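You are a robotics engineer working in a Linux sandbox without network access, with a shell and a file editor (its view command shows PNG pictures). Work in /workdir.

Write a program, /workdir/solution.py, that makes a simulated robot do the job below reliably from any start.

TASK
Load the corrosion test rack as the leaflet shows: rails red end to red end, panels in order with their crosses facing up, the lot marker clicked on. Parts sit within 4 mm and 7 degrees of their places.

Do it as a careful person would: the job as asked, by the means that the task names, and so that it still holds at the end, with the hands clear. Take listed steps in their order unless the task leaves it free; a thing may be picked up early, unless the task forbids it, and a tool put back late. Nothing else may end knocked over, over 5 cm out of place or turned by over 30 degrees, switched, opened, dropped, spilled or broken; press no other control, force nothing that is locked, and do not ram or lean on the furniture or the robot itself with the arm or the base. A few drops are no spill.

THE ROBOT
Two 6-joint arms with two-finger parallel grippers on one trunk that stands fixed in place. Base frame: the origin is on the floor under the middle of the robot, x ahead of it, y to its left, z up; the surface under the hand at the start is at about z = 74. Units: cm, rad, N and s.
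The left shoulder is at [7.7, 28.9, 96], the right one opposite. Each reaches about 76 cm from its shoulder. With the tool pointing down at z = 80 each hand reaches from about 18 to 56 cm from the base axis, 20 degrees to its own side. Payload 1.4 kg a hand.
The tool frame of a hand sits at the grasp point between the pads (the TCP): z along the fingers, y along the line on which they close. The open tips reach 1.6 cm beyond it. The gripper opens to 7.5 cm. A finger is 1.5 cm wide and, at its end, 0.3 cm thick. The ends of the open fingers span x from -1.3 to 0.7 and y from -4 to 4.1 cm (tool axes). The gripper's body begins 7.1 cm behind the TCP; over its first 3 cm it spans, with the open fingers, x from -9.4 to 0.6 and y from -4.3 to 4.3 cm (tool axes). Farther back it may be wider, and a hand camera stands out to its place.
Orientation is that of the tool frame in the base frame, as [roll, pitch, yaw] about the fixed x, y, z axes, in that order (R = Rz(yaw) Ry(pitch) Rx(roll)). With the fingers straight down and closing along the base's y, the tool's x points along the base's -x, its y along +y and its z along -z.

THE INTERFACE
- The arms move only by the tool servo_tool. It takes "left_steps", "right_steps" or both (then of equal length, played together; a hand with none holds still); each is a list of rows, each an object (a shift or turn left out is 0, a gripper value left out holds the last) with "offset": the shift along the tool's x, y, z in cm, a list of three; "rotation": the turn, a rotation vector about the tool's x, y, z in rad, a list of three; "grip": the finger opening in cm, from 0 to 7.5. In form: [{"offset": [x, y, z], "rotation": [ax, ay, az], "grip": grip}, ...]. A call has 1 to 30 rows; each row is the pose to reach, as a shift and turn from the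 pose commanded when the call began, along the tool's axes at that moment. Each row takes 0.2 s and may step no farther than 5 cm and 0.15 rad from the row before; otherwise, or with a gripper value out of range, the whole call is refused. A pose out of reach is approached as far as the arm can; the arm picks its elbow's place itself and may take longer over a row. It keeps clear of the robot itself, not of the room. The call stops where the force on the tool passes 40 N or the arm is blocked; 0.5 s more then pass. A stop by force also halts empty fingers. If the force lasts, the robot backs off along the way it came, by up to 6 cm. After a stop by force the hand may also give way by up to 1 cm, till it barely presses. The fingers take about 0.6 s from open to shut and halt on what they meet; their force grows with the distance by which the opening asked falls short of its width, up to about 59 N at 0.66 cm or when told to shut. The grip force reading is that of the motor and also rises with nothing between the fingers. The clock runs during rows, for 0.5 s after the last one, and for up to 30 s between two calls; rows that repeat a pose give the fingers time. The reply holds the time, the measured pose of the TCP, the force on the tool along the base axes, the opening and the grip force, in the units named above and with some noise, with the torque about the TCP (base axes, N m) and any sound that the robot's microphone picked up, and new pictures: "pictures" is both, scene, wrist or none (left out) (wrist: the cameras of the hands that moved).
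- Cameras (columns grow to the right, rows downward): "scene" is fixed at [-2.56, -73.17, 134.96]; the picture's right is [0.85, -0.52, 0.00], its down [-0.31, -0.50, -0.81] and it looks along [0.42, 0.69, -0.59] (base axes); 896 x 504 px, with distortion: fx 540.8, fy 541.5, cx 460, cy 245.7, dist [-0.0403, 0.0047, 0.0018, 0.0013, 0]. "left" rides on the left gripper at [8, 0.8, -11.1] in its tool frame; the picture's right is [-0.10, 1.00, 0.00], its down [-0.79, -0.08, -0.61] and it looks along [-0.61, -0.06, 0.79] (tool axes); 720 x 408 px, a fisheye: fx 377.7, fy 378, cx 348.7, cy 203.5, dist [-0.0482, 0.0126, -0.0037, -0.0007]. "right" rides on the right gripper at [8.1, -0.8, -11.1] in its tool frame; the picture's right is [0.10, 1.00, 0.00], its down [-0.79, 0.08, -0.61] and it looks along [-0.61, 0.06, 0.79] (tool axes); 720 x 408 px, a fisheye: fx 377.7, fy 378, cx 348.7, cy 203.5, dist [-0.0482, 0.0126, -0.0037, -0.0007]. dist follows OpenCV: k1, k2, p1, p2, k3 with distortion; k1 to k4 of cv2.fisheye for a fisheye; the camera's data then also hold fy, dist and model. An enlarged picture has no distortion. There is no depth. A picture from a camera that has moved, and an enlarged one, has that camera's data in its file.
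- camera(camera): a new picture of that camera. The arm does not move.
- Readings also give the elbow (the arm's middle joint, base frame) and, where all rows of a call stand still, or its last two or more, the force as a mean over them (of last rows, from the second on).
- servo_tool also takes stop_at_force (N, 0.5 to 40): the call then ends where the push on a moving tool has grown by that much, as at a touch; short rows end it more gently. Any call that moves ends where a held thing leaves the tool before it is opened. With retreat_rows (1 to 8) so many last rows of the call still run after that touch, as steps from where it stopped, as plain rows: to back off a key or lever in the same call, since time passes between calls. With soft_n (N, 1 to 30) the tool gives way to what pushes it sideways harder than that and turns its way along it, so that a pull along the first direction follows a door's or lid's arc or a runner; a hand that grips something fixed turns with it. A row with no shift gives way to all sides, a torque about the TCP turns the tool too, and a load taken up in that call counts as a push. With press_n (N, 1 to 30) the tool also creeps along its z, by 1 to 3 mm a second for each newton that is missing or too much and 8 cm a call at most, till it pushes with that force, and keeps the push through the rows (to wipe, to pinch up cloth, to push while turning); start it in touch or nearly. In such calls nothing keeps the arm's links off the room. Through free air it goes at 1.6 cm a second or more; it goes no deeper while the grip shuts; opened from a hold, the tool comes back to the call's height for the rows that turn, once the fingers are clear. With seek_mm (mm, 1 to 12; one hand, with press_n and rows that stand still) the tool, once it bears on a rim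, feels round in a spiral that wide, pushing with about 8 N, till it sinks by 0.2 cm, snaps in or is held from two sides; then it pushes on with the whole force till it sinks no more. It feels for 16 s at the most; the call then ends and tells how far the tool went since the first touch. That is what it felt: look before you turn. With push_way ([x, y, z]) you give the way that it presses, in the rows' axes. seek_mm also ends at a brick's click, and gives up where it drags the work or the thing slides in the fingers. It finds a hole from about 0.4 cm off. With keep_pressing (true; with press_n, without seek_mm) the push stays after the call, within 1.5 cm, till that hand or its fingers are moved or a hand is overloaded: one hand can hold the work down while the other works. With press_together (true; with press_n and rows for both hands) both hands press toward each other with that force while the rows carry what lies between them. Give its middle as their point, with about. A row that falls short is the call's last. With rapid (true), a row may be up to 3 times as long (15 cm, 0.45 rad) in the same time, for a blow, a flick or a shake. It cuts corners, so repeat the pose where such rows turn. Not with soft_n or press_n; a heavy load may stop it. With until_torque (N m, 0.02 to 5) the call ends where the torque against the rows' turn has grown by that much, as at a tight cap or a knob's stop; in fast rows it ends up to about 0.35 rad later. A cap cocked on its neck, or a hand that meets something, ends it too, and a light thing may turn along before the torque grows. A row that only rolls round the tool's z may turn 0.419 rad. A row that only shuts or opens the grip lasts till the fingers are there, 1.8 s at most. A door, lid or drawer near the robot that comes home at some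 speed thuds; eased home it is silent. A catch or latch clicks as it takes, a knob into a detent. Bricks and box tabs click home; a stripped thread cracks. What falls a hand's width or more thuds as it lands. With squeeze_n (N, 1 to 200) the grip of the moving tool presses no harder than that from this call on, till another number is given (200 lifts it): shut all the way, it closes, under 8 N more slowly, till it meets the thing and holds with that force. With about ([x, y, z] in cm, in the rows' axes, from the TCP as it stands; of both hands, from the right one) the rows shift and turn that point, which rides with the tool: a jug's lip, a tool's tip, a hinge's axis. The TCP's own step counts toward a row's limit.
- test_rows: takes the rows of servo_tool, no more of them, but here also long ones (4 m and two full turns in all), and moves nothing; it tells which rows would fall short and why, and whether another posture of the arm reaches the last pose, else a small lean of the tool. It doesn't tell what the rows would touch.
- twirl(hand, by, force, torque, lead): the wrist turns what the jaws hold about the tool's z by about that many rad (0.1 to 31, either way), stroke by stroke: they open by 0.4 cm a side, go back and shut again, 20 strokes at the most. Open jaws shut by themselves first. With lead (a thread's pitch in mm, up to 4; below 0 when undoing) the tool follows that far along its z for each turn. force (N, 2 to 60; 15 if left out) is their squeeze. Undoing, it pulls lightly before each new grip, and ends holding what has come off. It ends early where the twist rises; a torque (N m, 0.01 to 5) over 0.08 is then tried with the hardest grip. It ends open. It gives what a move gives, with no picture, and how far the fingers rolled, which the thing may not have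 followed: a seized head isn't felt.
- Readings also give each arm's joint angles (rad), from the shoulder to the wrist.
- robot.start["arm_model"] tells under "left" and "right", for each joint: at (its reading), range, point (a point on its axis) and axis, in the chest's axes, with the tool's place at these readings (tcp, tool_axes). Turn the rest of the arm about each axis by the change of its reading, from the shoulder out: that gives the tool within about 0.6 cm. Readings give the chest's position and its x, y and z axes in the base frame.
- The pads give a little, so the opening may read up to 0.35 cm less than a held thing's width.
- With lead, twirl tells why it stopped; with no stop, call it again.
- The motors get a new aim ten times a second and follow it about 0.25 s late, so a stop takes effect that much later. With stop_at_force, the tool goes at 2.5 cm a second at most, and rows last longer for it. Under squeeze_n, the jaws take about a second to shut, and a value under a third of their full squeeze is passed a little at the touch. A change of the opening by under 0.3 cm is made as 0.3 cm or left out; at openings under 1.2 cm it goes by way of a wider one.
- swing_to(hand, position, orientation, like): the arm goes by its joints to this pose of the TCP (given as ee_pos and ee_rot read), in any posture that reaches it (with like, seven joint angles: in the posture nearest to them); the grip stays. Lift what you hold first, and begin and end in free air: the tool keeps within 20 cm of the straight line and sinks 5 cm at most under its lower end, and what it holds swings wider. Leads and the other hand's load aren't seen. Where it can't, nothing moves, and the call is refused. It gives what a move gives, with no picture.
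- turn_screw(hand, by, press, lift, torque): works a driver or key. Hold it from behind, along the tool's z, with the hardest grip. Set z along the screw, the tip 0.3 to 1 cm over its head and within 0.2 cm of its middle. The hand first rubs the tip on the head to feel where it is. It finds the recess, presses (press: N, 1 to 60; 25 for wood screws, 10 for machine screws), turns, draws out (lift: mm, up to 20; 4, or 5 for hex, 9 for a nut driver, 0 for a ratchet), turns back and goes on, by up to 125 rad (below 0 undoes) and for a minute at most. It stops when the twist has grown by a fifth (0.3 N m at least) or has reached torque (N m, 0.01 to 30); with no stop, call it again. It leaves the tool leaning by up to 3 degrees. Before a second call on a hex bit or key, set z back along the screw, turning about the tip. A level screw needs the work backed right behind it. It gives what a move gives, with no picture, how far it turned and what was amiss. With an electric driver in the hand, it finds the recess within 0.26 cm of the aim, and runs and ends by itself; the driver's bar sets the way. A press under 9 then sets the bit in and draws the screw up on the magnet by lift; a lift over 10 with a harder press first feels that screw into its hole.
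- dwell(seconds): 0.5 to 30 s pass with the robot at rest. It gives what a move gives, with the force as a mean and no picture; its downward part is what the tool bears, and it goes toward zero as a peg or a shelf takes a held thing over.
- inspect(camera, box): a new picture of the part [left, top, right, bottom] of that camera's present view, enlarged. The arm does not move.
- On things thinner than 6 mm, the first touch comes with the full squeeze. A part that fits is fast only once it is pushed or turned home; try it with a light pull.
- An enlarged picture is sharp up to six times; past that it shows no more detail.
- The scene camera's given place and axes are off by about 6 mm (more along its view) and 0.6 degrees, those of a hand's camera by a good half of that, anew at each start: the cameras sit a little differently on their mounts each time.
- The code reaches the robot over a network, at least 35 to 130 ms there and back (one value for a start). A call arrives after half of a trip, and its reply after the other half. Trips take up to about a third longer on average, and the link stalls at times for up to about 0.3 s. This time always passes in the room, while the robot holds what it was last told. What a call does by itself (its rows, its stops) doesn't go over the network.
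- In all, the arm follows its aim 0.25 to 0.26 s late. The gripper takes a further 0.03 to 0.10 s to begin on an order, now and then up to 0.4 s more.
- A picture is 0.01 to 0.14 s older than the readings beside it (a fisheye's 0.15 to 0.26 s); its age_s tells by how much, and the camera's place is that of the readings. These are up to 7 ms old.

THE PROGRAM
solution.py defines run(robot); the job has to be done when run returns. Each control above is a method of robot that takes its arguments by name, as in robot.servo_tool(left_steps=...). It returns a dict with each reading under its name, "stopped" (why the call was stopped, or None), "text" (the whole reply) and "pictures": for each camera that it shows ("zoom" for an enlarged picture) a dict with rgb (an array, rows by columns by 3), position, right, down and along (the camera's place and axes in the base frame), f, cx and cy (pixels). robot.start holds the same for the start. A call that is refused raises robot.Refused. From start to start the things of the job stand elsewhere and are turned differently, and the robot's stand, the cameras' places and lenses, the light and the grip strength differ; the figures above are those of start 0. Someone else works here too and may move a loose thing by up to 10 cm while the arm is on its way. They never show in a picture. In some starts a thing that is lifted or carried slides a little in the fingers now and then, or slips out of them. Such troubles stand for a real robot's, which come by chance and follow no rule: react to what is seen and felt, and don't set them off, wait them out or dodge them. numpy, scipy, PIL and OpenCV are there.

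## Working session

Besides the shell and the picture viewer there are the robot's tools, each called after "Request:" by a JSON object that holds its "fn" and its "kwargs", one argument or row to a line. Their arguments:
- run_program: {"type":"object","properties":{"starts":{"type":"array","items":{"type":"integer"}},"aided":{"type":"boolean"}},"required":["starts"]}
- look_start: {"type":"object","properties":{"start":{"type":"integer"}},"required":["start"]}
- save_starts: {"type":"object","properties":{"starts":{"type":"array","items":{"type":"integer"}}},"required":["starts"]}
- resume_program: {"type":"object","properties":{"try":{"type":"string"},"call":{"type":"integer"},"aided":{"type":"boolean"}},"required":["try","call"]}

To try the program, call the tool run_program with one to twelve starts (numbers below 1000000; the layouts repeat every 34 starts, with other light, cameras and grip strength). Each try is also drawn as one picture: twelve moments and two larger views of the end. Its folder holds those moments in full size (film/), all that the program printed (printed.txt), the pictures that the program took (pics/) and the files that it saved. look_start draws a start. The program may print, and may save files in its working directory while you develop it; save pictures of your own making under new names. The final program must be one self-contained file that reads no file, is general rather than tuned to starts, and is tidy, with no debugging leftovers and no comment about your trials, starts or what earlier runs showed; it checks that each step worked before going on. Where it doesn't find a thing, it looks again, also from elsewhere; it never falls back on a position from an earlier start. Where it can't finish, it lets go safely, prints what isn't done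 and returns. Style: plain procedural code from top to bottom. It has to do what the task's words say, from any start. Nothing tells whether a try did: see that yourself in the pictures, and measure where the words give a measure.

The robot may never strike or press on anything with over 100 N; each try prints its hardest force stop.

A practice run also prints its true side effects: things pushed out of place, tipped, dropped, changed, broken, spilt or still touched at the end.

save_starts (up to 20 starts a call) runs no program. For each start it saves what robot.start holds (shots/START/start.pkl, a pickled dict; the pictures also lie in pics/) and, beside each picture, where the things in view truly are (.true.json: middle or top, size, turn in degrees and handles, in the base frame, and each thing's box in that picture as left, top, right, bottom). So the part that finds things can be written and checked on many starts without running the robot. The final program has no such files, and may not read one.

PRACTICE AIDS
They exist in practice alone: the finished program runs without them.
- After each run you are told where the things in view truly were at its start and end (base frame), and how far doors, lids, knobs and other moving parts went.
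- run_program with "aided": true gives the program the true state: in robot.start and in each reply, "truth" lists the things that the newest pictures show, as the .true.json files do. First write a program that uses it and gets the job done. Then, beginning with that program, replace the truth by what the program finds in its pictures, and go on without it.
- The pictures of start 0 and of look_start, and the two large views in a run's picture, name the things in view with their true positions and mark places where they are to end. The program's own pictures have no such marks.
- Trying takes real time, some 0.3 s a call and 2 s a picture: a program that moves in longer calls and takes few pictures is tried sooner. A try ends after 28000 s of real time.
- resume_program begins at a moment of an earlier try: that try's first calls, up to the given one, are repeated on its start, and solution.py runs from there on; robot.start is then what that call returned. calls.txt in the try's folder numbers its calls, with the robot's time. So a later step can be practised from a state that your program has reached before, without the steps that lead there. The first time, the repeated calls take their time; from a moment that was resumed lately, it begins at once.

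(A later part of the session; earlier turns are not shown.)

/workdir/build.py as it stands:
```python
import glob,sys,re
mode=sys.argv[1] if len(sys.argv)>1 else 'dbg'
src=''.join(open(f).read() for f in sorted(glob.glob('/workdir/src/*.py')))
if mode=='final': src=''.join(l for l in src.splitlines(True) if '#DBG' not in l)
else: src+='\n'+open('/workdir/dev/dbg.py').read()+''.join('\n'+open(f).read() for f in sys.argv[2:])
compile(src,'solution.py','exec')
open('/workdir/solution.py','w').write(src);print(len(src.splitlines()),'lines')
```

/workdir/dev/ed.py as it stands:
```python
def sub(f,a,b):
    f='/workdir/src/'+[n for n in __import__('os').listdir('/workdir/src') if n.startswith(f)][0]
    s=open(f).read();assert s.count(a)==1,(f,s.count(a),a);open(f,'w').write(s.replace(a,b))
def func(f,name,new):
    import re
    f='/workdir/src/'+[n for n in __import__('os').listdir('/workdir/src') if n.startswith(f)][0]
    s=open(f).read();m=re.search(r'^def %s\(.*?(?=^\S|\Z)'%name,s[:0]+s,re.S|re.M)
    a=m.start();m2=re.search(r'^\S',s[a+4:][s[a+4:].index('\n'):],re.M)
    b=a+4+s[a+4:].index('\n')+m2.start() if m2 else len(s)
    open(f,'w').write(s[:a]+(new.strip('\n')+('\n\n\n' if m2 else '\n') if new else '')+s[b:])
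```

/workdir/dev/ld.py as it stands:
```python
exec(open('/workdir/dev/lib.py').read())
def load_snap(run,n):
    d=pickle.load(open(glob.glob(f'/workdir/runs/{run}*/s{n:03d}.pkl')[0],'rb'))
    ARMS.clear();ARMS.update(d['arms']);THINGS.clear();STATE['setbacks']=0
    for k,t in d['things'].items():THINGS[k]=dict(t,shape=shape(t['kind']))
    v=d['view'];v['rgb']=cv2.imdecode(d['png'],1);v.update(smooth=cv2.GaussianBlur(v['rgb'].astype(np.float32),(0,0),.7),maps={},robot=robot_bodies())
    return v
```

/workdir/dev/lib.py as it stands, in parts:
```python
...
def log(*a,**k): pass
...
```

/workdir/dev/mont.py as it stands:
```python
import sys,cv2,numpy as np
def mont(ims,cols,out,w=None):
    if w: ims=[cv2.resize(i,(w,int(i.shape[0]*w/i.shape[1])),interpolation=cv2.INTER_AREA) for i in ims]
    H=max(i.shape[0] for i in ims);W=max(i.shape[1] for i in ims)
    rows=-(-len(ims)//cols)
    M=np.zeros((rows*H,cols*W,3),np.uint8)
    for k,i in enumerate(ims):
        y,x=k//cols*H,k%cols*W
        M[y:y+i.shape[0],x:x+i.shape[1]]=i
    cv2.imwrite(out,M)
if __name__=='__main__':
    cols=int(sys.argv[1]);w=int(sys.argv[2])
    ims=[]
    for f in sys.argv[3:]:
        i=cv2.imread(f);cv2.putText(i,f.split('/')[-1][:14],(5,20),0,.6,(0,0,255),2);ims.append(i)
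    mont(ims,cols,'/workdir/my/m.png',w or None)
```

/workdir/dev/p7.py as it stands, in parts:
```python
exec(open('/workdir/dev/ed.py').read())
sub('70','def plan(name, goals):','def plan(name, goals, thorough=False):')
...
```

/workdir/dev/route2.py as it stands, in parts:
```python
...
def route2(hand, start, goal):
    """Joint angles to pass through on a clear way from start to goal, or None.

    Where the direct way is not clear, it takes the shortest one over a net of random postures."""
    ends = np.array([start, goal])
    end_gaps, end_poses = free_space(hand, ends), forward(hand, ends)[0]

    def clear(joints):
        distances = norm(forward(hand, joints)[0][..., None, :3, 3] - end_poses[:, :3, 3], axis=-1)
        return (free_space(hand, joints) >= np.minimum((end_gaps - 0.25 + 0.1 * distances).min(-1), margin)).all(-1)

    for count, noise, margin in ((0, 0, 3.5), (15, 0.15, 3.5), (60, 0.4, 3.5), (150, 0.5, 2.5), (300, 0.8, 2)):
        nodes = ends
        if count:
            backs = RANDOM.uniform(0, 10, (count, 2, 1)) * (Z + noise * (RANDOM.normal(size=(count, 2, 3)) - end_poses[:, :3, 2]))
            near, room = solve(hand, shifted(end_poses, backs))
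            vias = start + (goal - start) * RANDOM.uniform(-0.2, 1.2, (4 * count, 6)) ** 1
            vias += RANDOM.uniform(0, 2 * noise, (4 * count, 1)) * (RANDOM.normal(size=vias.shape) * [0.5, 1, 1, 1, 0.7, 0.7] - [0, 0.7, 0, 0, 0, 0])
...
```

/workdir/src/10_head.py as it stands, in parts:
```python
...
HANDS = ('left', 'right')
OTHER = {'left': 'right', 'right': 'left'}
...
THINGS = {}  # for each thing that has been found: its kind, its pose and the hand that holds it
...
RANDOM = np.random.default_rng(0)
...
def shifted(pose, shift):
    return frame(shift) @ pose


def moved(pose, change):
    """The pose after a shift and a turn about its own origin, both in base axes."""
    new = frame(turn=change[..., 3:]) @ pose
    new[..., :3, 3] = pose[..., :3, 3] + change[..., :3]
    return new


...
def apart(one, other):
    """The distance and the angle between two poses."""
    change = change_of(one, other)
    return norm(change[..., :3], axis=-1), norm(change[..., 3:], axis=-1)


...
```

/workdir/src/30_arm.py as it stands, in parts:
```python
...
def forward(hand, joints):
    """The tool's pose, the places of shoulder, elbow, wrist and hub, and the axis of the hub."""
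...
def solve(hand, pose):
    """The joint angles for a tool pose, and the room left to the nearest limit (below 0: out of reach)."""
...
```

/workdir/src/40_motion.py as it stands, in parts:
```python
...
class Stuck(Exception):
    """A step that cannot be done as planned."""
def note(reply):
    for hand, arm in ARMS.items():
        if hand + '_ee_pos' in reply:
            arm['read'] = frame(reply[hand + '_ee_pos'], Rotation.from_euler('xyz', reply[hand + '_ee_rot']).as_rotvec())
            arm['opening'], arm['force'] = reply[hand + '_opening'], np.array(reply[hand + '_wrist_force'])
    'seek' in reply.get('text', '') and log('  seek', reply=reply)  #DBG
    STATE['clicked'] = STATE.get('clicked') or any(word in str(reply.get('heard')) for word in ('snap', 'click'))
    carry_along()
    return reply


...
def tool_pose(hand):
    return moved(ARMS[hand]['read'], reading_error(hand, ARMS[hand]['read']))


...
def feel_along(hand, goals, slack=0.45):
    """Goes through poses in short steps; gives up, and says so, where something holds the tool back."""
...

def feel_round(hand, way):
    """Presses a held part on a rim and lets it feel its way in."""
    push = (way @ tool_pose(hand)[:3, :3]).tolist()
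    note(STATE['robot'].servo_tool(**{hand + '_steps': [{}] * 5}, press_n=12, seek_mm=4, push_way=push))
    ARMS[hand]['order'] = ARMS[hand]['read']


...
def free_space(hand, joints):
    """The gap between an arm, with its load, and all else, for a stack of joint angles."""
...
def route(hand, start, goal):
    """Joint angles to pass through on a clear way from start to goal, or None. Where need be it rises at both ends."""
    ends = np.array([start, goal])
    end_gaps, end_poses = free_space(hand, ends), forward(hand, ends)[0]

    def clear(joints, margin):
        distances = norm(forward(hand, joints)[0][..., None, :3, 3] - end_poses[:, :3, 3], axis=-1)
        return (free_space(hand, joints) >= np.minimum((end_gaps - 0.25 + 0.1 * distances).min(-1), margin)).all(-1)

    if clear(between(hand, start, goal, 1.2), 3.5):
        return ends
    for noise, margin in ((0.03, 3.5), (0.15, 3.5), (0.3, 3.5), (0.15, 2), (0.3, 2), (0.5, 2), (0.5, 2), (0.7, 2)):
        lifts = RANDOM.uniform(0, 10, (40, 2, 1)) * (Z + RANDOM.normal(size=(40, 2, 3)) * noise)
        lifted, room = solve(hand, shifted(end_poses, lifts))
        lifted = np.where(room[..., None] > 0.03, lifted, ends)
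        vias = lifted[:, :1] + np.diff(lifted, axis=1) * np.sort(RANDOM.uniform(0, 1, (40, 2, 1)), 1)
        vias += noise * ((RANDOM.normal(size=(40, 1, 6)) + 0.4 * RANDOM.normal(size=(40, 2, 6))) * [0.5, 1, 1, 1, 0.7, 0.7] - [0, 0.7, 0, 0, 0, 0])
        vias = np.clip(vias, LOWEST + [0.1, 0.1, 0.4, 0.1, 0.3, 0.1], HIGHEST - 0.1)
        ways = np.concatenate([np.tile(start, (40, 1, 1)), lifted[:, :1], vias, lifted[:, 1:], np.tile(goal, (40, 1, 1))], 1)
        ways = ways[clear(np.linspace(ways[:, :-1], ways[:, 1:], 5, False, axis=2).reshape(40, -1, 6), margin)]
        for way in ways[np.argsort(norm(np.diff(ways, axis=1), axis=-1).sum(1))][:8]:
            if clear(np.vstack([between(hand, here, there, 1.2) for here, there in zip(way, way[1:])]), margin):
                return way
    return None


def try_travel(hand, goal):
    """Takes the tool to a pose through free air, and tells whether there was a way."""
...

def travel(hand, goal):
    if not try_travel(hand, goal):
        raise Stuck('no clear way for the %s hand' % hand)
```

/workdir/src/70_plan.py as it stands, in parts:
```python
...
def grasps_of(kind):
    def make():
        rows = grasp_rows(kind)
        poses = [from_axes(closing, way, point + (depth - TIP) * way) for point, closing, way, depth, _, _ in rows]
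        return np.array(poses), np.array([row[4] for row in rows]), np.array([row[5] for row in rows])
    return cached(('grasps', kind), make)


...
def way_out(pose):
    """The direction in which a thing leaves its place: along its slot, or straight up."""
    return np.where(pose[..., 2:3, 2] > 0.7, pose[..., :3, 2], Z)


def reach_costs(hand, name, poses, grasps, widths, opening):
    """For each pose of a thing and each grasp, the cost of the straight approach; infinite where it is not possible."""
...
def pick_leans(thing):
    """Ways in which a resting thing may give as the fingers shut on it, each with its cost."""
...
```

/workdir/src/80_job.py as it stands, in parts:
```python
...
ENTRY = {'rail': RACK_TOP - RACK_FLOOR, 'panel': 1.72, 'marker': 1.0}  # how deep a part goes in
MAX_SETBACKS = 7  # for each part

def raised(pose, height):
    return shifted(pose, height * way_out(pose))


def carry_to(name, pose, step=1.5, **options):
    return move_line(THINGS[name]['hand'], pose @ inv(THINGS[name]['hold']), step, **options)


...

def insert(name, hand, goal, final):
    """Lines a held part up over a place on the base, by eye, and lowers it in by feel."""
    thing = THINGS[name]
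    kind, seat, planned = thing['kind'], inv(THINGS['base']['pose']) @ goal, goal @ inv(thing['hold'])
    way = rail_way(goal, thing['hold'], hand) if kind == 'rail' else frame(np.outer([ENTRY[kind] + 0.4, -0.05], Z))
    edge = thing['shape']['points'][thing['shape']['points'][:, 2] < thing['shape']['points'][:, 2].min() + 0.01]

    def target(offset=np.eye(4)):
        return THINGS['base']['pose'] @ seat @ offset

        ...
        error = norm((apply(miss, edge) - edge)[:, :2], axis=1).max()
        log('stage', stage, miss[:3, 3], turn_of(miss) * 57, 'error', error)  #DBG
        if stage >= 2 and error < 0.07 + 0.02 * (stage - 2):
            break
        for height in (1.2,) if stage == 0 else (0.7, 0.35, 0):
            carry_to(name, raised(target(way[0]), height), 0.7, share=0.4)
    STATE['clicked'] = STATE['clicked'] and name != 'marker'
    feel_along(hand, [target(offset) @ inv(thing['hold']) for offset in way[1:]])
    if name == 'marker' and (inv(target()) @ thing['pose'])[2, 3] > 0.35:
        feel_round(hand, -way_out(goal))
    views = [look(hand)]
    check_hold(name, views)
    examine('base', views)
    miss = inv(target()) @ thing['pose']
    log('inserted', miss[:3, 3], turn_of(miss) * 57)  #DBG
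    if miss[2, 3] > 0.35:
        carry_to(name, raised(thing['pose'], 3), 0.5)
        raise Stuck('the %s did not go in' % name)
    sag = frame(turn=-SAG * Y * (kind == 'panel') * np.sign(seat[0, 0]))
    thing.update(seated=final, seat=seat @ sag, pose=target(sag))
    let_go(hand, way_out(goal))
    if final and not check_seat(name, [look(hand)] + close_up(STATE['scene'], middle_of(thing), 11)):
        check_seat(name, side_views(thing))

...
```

```bash
cd /workdir; for s in 40 65; do echo == $s; awk '/STEP marker place/{f=1} f' runs/020_start$s/log.txt | grep 'STEP\|SETBACK\|ACC\|stage\|inserted\|servo\| hold ' | sed 's/  */ /g; s/baseerr.*//' | cut -c1-125 | awk '/servo/{l=$0; n++; next} {if(l && /hold/ && n>=2) print l; l=""; n=0; print}' | head -52; done
```

```text
== 40
 690.1 STEP marker place right 0.22 None 
 699.5 servo right 8 F [0.1 0.7 1.2] op 1.68 lag [-0.05 0.12 -0.06 -0.18 0.34 0.03]
 699.5 hold marker [-0.06 0. 0.18 0.01 0.03 0. ] spread 0.32 1
 699.5 ACC marker [-0.03 -0. 0.42] tool [ 0.3 -0.03 -0.29] 
 699.5 stage 0 [0.21 0.07 4.07] [-0.02 0.35 0.54] error 0.22
 701.7 hold marker [-0.04 -0. 0.23 -0. -0.04 0. ] spread 0.12 2
 701.7 ACC marker [-0.1 0.07 0.34] tool [ 0.29 -0.1 -0.19] 
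 701.7 stage 1 [-0.12 -0.1 1.19] [ 0.08 0.51 -0.01] error 0.16
 705.8 servo right 1 F [-0.8 1.1 1.9] op 1.68 lag [ 0. -0.03 0.04 -0.22 0.02 0.02]
 705.8 hold marker [-0.07 -0.01 0.23 -0. -0.01 -0.01] spread 0.32 1
 705.8 ACC marker [-0.04 0.08 0.32] tool [ 0.29 -0.04 -0.17] 
 705.8 stage 2 [-0.11 -0.06 -0.03] [ 0.15 0.06 -0.05] error 0.13
 709.3 servo right 1 F [-6.7 3.6 2.3] op 1.68 lag [ 0.06 -0.04 0.03 0.17 -0.19 -0.43]
 709.3 hold marker [-0.08 -0.01 0.23 -0.01 -0.02 -0.01] spread 0.32 1
 709.3 ACC marker [-0.16 0.08 0.32] tool [ 0.28 -0.16 -0.17] 
 709.3 stage 3 [-0.01 -0.04 0.07] [-0.16 -0.17 -0.34] error 0.05
 713.7 servo right 3 F [-5.8 1.8 3.5] op 1.68 lag [-0.01 0.16 0.51 1.42 0.37 -0.31]
 713.7 hold marker [-0.08 -0.01 0.25 -0.01 -0.06 -0. ] spread 0.32 1
 713.7 ACC marker [-0.32 -0.01 0.3 ] tool [ 0.23 -0.32 -0.19] 
 713.7 inserted [-0.12 -0.06 0.45] [ 1.23 -8.7 -1.8 ]
 733.5 SETBACK the marker did not go in
 735.0 STEP marker place right 0.22 None 
 736.3 hold marker [-0.08 -0.01 0.26 -0.01 -0.09 -0.01] spread 0.32 1
 736.3 ACC marker [-0.17 -1.39 0.26] tool [-0.9 -0.18 -1.08] 
 736.3 SETBACK the marker or the base has shifted
 736.3 STEP marker place right 0.2 None 
 738.5 hold marker [-0.08 -0. 0.27 -0. -0.11 -0. ] spread 0.32 1
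 738.5 ACC marker [-0.18 0.06 0.32] tool [ 0.22 -0.17 -0.24] 
 738.5 stage 0 [-0.28 0.16 2.07] [-2.25 5.54 1.15] error 0.44
 740.5 hold marker [-0.07 -0.01 0.3 -0.01 -0.17 -0.01] spread 0.14 2
 740.5 ACC marker [-0.24 0.06 0.22] tool [ 0.15 -0.24 -0.17] 
 751.2 servo left 13 F [ 4.4 -6.6 0.5] op 1.24 lag [ 0.17 -0.22 -0.05 -0.07 -0.23 0.67]
 751.2 hold marker [-0.13 -0.01 0.37 0. -0.32 0. ] spread 0.04 3
 751.2 ACC marker [-0.21 0.08 0.13] tool [ 0.11 -0.22 -0.09] 
 761.8 stage 1 [-0.48 0. -0.11] [-1.65 3.62 -0.24] error 0.57
 765.2 servo right 1 F [-4.3 1. 4.3] op 1.68 lag [ 0.05 -0.05 -0.22 -0.72 -0.32 0.24]
 765.2 hold marker [-0.14 -0.01 0.37 -0. -0.32 -0. ] spread 0.32 1
 765.2 ACC marker [-0.06 0.03 0.14] tool [ 0.11 -0.06 -0.09] 
 765.2 stage 2 [-0.16 -0.12 -0.21] [-0.51 0.51 0.22] error 0.22
 768.7 servo right 1 F [-2. 1.5 0.8] op 1.68 lag [-0.09 -0.08 -0.14 -0.52 0.16 -0. ]
 768.7 hold marker [-0.15 -0.01 0.38 -0.01 -0.33 -0. ] spread 0.32 1
 768.7 ACC marker [-0.02 0.05 0.12] tool [ 0.11 -0.03 -0.05] 
 768.7 stage 3 [ 0.02 0.11 -0.23] [ 0.02 0.56 -0. ] error 0.11
 772.3 servo right 1 F [-1.7 1.1 1.3] op 1.68 lag [ 0.02 -0.02 -0. -0.14 0.36 -0.11]
 772.3 hold marker [-0.16 -0.01 0.39 -0.01 -0.35 -0. ] spread 0.32 1
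 772.3 ACC marker [-0.04 0.07 0.13] tool [ 0.14 -0.06 -0.05] 
 772.3 stage 4 [ 0.06 0.05 -0.02] [ 0.33 0.27 -0.08] error 0.08
 776.2 servo right 2 F [-1. 1. 2.7] op 1.68 lag [ 0.03 0.07 0.33 0.39 -0.21 0.04]
 776.2 hold marker [-0.16 -0.01 0.39 -0.01 -0.36 -0. ] spread 0.32 1
 776.2 ACC marker [-0.03 -0.01 0.04] tool [ 0.02 -0.03 -0.04] 
 776.2 inserted [ 0.09 -0.03 0.29] [-0.08 -0.48 -0.02]
 790.0 STEP press right 3 0.28
== 65
 563.6 STEP marker place right 0.18 None 
 570.6 hold marker [ 0.01 0. 0.03 -0. -0.04 0. ] spread 0.22 1
 570.6 ACC marker [ 0.01 0.13 -0.08] tool [-0.01 -0.01 0.15] 
 570.6 stage 0 [-0.18 -0.03 4.17] [ 0.53 0.17 -0.15] error 0.19
 572.9 hold marker [ 0.02 0. 0.02 -0.01 -0.01 0.01] spread 0.21 2
 572.9 ACC marker [-0. 0.15 -0.09] tool [-0.01 0.01 0.17] 
 582.5 servo left 7 F [0.9 1.1 1.1] op 1.23 lag [ 0.06 -0.06 0.21 -0.22 -0.01 -0.05]
 582.5 hold marker [ 0.08 0. -0.12 0.02 -0.25 -0.03] spread 0.09 3
 582.5 ACC marker [-0.03 -0.1 0.02] tool [ 0.04 0.02 -0.09] 
 591.7 stage 1 [-0.22 -0.09 1.27] [-0.18 -0.05 -0.07] error 0.24
 595.1 servo right 1 F [-0.5 0.1 1.5] op 1.68 lag [ 0.02 0.02 0.08 -0.15 -0.11 0.02]
 595.1 hold marker [ 0.09 0. -0.12 0. -0.25 -0. ] spread 0.22 1
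 595.1 ACC marker [ 0.01 -0.05 0. ] tool [ 0.03 -0.02 -0.05] 
 595.1 stage 2 [ 0.02 -0.02 0.05] [-0.07 0.08 0.08] error 0.03
 598.2 servo right 3 F [-1. -1.5 8.9] op 1.68 lag [ 0.11 0.34 0.47 1.71 -0.25 0.35]
 598.2 hold marker [ 0.04 0. -0.14 -0. -0.19 0.01] spread 0.22 1
 598.2 ACC marker [-0.18 0.64 -0.03] tool [-0.28 0.21 0.56] 
 598.2 inserted [-0.26 -0.45 1.02] [ 0.7 -6.42 2.07]
 617.7 SETBACK the marker did not go in
 617.7 STEP marker place right 0.17 None 
 619.1 hold marker [ 0.03 -0. -0.16 -0. -0.14 -0. ] spread 0.21 1
 619.1 ACC marker [-0.25 -0.02 0.01] tool [ 0.02 0.25 -0.04] 
 619.1 stage 0 [-0.84 -0.01 2.46] [-0.15 5.59 0.05] error 0.98
 621.2 hold marker [ 0.03 -0.01 -0.16 0. -0.1 -0.01] spread 0.21 2
 621.2 ACC marker [-0.24 -0.05 0.07] tool [-0.01 0.23 -0.09] 
 629.6 servo left 2 F [ 0.8 -0.4 0.7] op 1.23 lag [ 0.02 0.04 0.09 -0.27 -0.1 0.16]
 629.6 hold marker [-0.08 0.01 -0.08 -0. 5.34 0. ] spread 0.05 3
 629.6 ACC marker [-0.23 -0.02 0.02] tool [ 0. 0.23 -0.04] 
 638.0 SETBACK the marker or the base has shifted
 640.5 STEP marker place right 0.22 None 
 642.3 hold marker [-0.07 -0. -0.08 0. 5.35 -0. ] spread 0.2 1
 642.3 ACC marker [-0. 0. -0.01] tool [0.01 0.01 0.01] 
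 642.3 stage 0 [-0.37 -0.19 3.44] [-0.89 2.57 0.59] error 0.49
 644.6 hold marker [-0.06 0. -0.08 0. 5.36 0. ] spread 0.2 2
 644.6 ACC marker [-0.01 -0.08 -0. ] tool [ 0.05 -0.01 -0.06] 
 654.0 servo left 7 F [-0.1 1. 2.1] op 1.23 lag [-0.05 -0.13 0.03 0.03 -0.07 -0.13]
 654.0 hold marker [-0.1 -0. -0.11 0.01 5.48 -0.01] spread 0.07 3
 654.0 ACC marker [-0.04 0.01 -0.02] tool [0.02 0.04 0.01] 
 663.1 stage 1 [-0.46 -0.26 0.67] [-1.06 2.28 0.41] error 0.59
 666.6 servo right 1 F [-0.2 0.2 2. ] op 1.68 lag [ 0.06 -0.11 -0.15 -0.67 -0.06 0.07]
 666.6 hold marker [-0.07 0. -0.09 -0. 5.46 0. ] spread 0.2 1
 666.6 ACC marker [-0.03 -0.03 -0.04] tool [ 0.06 0.02 -0.01] 
 666.6 stage 2 [-0.14 -0.09 -0.19] [-0.29 0.68 0.51] error 0.19
 670.3 servo right 1 F [-0.7 0.2 1.6] op 1.68 lag [-0.02 -0.05 0.05 -0.1 0.01 -0. ]
 670.3 hold marker [-0.06 0. -0.09 -0. 5.47 0. ] spread 0.2 1
 670.3 ACC marker [-0.07 -0.05 -0.01] tool [ 0.04 0.05 -0.06] 
 670.3 stage 3 [-0.1 -0.03 0.04] [-0.04 0.06 0.24] error 0.1
 674.0 servo right 1 F [-0.4 -0.5 0.2] op 1.68 lag [-0.02 0.01 0. -0.1 -0.02 -0.05]
 674.0 hold marker [-0.06 0. -0.09 -0. 5.48 0.01] spread 0.2 1
 674.0 ACC marker [-0.19 -0.03 -0.04] tool [ 0.08 0.17 -0.06] 
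 674.0 stage 4 [-0.08 -0.04 0.01] [-0.08 0.05 -0.08] error 0.1
 677.0 servo right 2 F [-4.2 -3.4 6.5] op 1.68 lag [ 0.26 0.25 0.5 1.01 -0.9 0.19]
```

```bash
cd /workdir; cat > dev/p8.py <<'EOF'
exec(open('/workdir/dev/ed.py').read())
func('40','feel_round','')
sub('40',"    'seek' in reply.get('text', '') and log('  seek', reply=reply)  #DBG\n","")
sub('40',"""    end_gaps, end_poses = free_space(hand, ends), forward(hand, ends)[0]

""","""    end_gaps, end_poses = free_space(hand, ends), forward(hand, ends)[0]
    if end_gaps[1] < -0.5:
        return None

""")
sub('40',"(0.5, 2), (0.5, 2), (0.7, 2)):","(0.5, 2), (0.5, 2), (0.7, 2), (0.3, 1.2), (0.5, 1.2)):")
sub('40',"""def travel(hand, goal):
    if not try_travel(hand, goal):
        raise Stuck('no clear way for the %s hand' % hand)
""","""def make_room(hand):
    \"\"\"Moves a hand that is near the other a short way off, to where it is clear of everything.\"\"\"
    here, other = tool_pose(hand), tool_pose(OTHER[hand])
    goals = moved(np.tile(here, (300, 1, 1)), RANDOM.normal(size=(300, 6)) * (6, 6, 4, 0.12, 0.12, 0.12))
    joints, room = solve(hand, goals)
    goals = goals[(room > 0.1) & (free_space(hand, joints) > 3.5)]
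    if apart(here, other)[0] < 35 and len(goals):
        gains = apart(goals, other)[0] - 0.5 * apart(goals, here)[0]
        any(try_travel(hand, goal) for goal in goals[np.argsort(-gains)[:3]])


def travel(hand, goal):
    if not try_travel(hand, goal):
        make_room(OTHER[hand])
        make_room(hand)
        raise Stuck('no clear way for the %s hand' % hand)
""")
sub('80',"""MAX_SETBACKS = 7""","""CAUGHT = 0.68  # a part that stops this far above its seat has not gone in
MAX_SETBACKS = 7""")
sub('80',"""def insert(name, hand, goal, final):""","""def find_peg(hand, goal):
    \"\"\"Where the marker has come down on the rim of its peg, tries it at places round about until it slides on.\"\"\"
    marker = THINGS['marker']
    for k in range(1, 11):
        if (inv(goal) @ marker['pose'])[2, 3] > CAUGHT:
            place = shifted(goal, 0.08 * np.sqrt(k) * (np.cos(2.4 * k) * X + np.sin(2.4 * k) * Y))
            log('peck', k, (inv(goal) @ marker['pose'])[:3, 3], (inv(goal) @ place)[:3, 3])  #DBG
            for height, share in ((1.1, 0), (0.7, 0.4), (0.3, 0.4)):
                carry_to('marker', raised(place, ENTRY['marker'] + height), 0.5, share=share)
            feel_along(hand, [place @ inv(marker['hold'])], 0.35)


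def insert(name, hand, goal, final):""")
sub('80',"""    if name == 'marker' and (inv(target()) @ thing['pose'])[2, 3] > 0.35:
        feel_round(hand, -way_out(goal))
""","""    if name == 'marker':
        find_peg(hand, target())
""")
sub('80',"    if miss[2, 3] > 0.35:","    if miss[2, 3] > CAUGHT:")
EOF
python3 dev/p8.py; python3 build.py dbg; grep -n 'snap\|marker' runs/020_start46/log.txt | awk '$2>495 && $2<608' | grep -v 'match\|guess' | sed 's/cpu.*//' | head -40; cat dev/lib.py | head -40
```

```text
2085 lines
817: 498.0  snap 104 look right 
819: 498.0  snap 105 zoom right 
823: 502.7  snap 106 look right 
825: 502.7  snap 107 zoom right 
827: 502.7 SETBACK there is no way to bring the marker to its place
830: 510.4  snap 108 look scene 
831: 510.4 search ['marker'] [ 20.05 -18.87  78.2 ]
833: 510.4  snap 109 zoom scene 
836: 516.3  snap 110 look right 
839: 516.3  snap 111 zoom scene 
843: 519.5  snap 112 look right 
845: 519.5  snap 113 zoom right 
849: 524.4  snap 114 look right 
851: 524.4  snap 115 zoom right 
855: 527.1  snap 116 look right 
857: 527.1  snap 117 zoom right 
859: 527.1 SETBACK there is no way to bring the marker to its place
863: 536.9  snap 118 look scene 
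864: 536.9 search ['marker'] [ 20.2  -18.01  78.2 ]
866: 536.9  snap 119 zoom scene 
869: 543.7  snap 120 look right 
872: 543.7  snap 121 zoom scene 
876: 546.7  snap 122 look right 
878: 546.7  snap 123 zoom right 
882: 552.1  snap 124 look right 
884: 552.1  snap 125 zoom right 
888: 554.6  snap 126 look right 
890: 554.6  snap 127 zoom right 
892: 554.6 SETBACK there is no way to bring the marker to its place
895: 562.0  snap 128 look scene 
896: 562.0 search ['marker'] [ 20.18 -17.65  78.2 ]
898: 562.0  snap 129 zoom scene 
902: 570.2  snap 130 look right 
905: 570.2  snap 131 zoom scene 
909: 574.6  snap 132 look right 
911: 574.6  snap 133 zoom right 
915: 581.8  snap 134 look right 
917: 581.8  snap 135 zoom right 
921: 584.3  snap 136 look right 
923: 584.3  snap 137 zoom right 
import glob,json,pickle,sys,time,re
sys.path.insert(0,'/workdir/dev')
from mont import mont
for f in sorted(glob.glob('/workdir/src/*.py')): exec(compile(open(f).read(),f,'exec'))
np.set_printoptions(precision=2,suppress=True,linewidth=170)
def truth_list(s):
    T={}
    for c in ['scene','right','left']:
        for t in json.load(open(f'/workdir/shots/{s}/pics/000_{c}.true.json'))['things']: T[(t['name'],tuple(t['centre']))]=t
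    return list(T.values())
def truth_things(L):
    W={};rails=list(RAILS)
    def P(t,dz,extra=np.eye(4)): return frame(t['centre'],np.radians(t['yaw'])*Z)@extra@frame((0,0,-dz))
    for t in L:
        n=t['name']
        if 'rack base' in n: W['base']=('base',P(t,2.2,frame(turn=-np.radians(t['tilt'])*X)))
        elif 'rail' in n: W[rails.pop(0)]=('rail',P(t,1.5,frame(turn=np.radians(t['tilt'])*X)))
        elif 'test panel' in n: W[n.split()[0]]=('panel',P(t,3.7))
        elif 'marker' in n: W['marker']=('marker',P(t,0,frame(turn=-np.radians(t['tilt'])*X)@frame(turn=Z*np.pi/2)))
        elif 'leaflet' in n: W['leaflet']=('leaflet',frame((*t['centre'][:2],74),np.radians(t['yaw']+90)*Z)@frame((-9.65,0,0)))
    if all(p in W for p in PANELS):
        A=np.array([complex(*h) for h in PANEL_HOLDERS]);B=np.array([complex(*W[p][1][:2,3]) for p in PANELS])
        r=((B-B.mean())*np.conj(A-A.mean())).sum();r/=abs(r);c=B.mean()-r*A.mean()
        W['board']=('board',frame((c.real,c.imag,BOARD_Z),np.angle(r)*Z))
        if 'leaflet' not in W: W['leaflet']=('leaflet',W['board'][1]@frame((21,0,-1.2)))
    return {n:dict(kind=k,pose=p,hand=None) for n,(k,p) in W.items()}
def log(*a,**k): pass
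def setup(st):
    ARMS.clear();THINGS.clear()
    for h in HANDS: ARMS[h]=dict(normal=np.eye(22),sum=np.zeros(22),model=np.zeros(22),fix=np.eye(4),rest=np.zeros(6))
    note(st)
def load_truth(s):
    W=truth_things(truth_list(s))
    for t in W.values():t['shape']=shape(t['kind'])
    return W
def draw(v,movers=None,col=(0,255,0),scale=1):
    im=cv2.resize(v['rgb'][:,:,::-1],None,fx=scale,fy=scale,interpolation=cv2.INTER_CUBIC);p=visible_edges(v,movers or list(THINGS.values()))[0]
    for u in (project(v,p)+.5)*scale-.5: cv2.circle(im,(int(u[0]*16+.5),int(u[1]*16+.5)),14,col,-1,cv2.LINE_AA,4)
    return im
def loadpic(f):
```

```bash
cd /workdir; cat > dev/t30.py <<'EOF'
exec(open('/workdir/dev/ld.py').read())
for n in (105,107,117,127,137,141):
    try: load_snap('020_start46',n)
    except Exception as e: print(n,e);continue
    m=THINGS['marker'];print(n,m['pose'][:3,3],m['pose'][:3,2],m['sure'],m['votes'])
    grasps,widths,costs=grasps_of('marker');leans,lc=pick_leans(m)
    for h in HANDS:
        c=reach_costs(h,'marker',m['pose']@leans,grasps,widths,wide_opening)
        path=shifted((m['pose']@leans)[:,None]@grasps,0*Z)
        print('  ',h,np.isfinite(c).sum(),c.min())
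EOF
python3 dev/t30.py; grep -i 'marker' layouts.txt | head -3; grep 'marker' runs/020_start46/log.txt | awk '$1>495 && $1<608' | grep 'match\|guess' | cut -c1-140 | head -30
```

```text
105 [ 20.05 -18.87  74.9 ] [-0.94 -0.35  0.  ] False [0. 0.]
   left 0 inf
   right 0 inf
107 [ 20.05 -18.87  74.9 ] [-0.94 -0.35  0.  ] False [0. 0.]
   left 0 inf
   right 0 inf
117 [ 20.2  -18.01  74.93] [-0.93 -0.37  0.  ] False [0. 0.]
   left 0 inf
   right 0 inf
127 [ 20.18 -17.65  74.97] [-0.94 -0.34 -0.  ] False [0. 0.]
   left 0 inf
   right 0 inf
137 [ 20.25 -17.96  74.96] [-0.93 -0.36 -0.  ] False [0. 0.]
   left 0 inf
   right 0 inf
141 [ 20.4  -18.07  76.  ] [-0.93 -0.36 -0.05] False [0. 0.]
   left 5 0.38661109947026084
   right 12 0.2504426948376506
   lot marker             [27.3, -44.2, 76.1] [1.8, 1.8, 2.6] -47.0 90
   lot marker             [43.9, -34.7, 76.1] [1.8, 1.8, 2.6] 103.0 90
   lot marker             [28.5, -39.3, 76.1] [1.8, 1.8, 2.6] 97.0 90
 498.0   match marker edges 0.16 0.38 69 colours 1.0 105 [ 0.28  1.32  0.03 -0.05 -0.19 -0.77]
 502.7   match marker edges 0.23 0.33 64 colours 0.98 99 [ 0.43  0.47 -0.   -0.06 -0.15 -3.89]
 516.3   match marker edges 0.36 0.62 116 colours 0.89 131 [ 0.14  0.84  0.03 -0.16  0.04  0.96]
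 516.3   match marker edges 0.35 0.59 18 colours 0.08 12 [ 0.01  0.02  0.   -0.   -0.    0.64]
 519.5   match marker edges 0.36 0.37 55 colours 1.0 113 [-0.04  0.04  0.   -0.    0.    0.05]
 524.4   match marker edges 0.34 0.36 55 colours 0.99 110 [-0.14  0.    0.    0.   -0.   -1.67]
 527.1   match marker edges 0.37 0.38 55 colours 0.99 110 [ 0.07  0.07  0.   -0.    0.   -1.28]
 543.7   match marker edges 0.52 0.59 128 colours 0.86 128 [-0.02  0.35  0.03 -0.   -0.21 -0.41]
 543.7   match marker edges 0.32 0.62 20 colours 0.08 12 [ 0.01  0.04  0.   -0.   -0.    1.14]
 546.7   match marker edges 0.32 0.26 70 colours 0.98 114 [ 0.07 -0.23 -0.    0.   -0.    0.31]
 552.1   match marker edges 0.42 0.43 79 colours 1.0 107 [-0.02 -0.04  0.   -0.   -0.    0.19]
 554.6   match marker edges 0.31 0.31 70 colours 1.0 110 [ 0.09 -0.37  0.    0.    0.    1.49]
 570.2   match marker edges 0.56 0.61 152 colours 0.86 138 [ 0.06 -0.26 -0.    0.    0.    0.49]
 570.2   match marker edges 0.36 0.61 22 colours 0.08 13 [-0.04  0.02  0.   -0.   -0.    0.27]
 574.6   match marker edges 0.38 0.35 71 colours 1.0 110 [-0.1  -0.1   0.    0.   -0.   -1.37]
 581.8   match marker edges 0.44 0.45 71 colours 0.99 114 [-0.12  0.01  0.   -0.    0.    0.32]
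 584.3   match marker edges 0.36 0.35 87 colours 1.0 110 [ 0.38 -0.01  0.    0.    0.   -1.18]
 599.1   match marker edges 0.52 0.51 156 colours 0.83 141 [ 0.08 -0.04 -0.    0.    0.   -0.  ]
 599.1   match marker edges 0.7 0.71 40 colours 0.72 43 [ 0.02  0.02  0.   -0.    0.    0.15]
 605.7   match marker edges 0.65 0.67 74 colours 1.0 110 [-0.   -0.    0.   -0.    0.01 -0.47]
```

```bash
cd /workdir; ./sm 020 46:105 46:107 46:113 46:117
```

```text
(no output)
```

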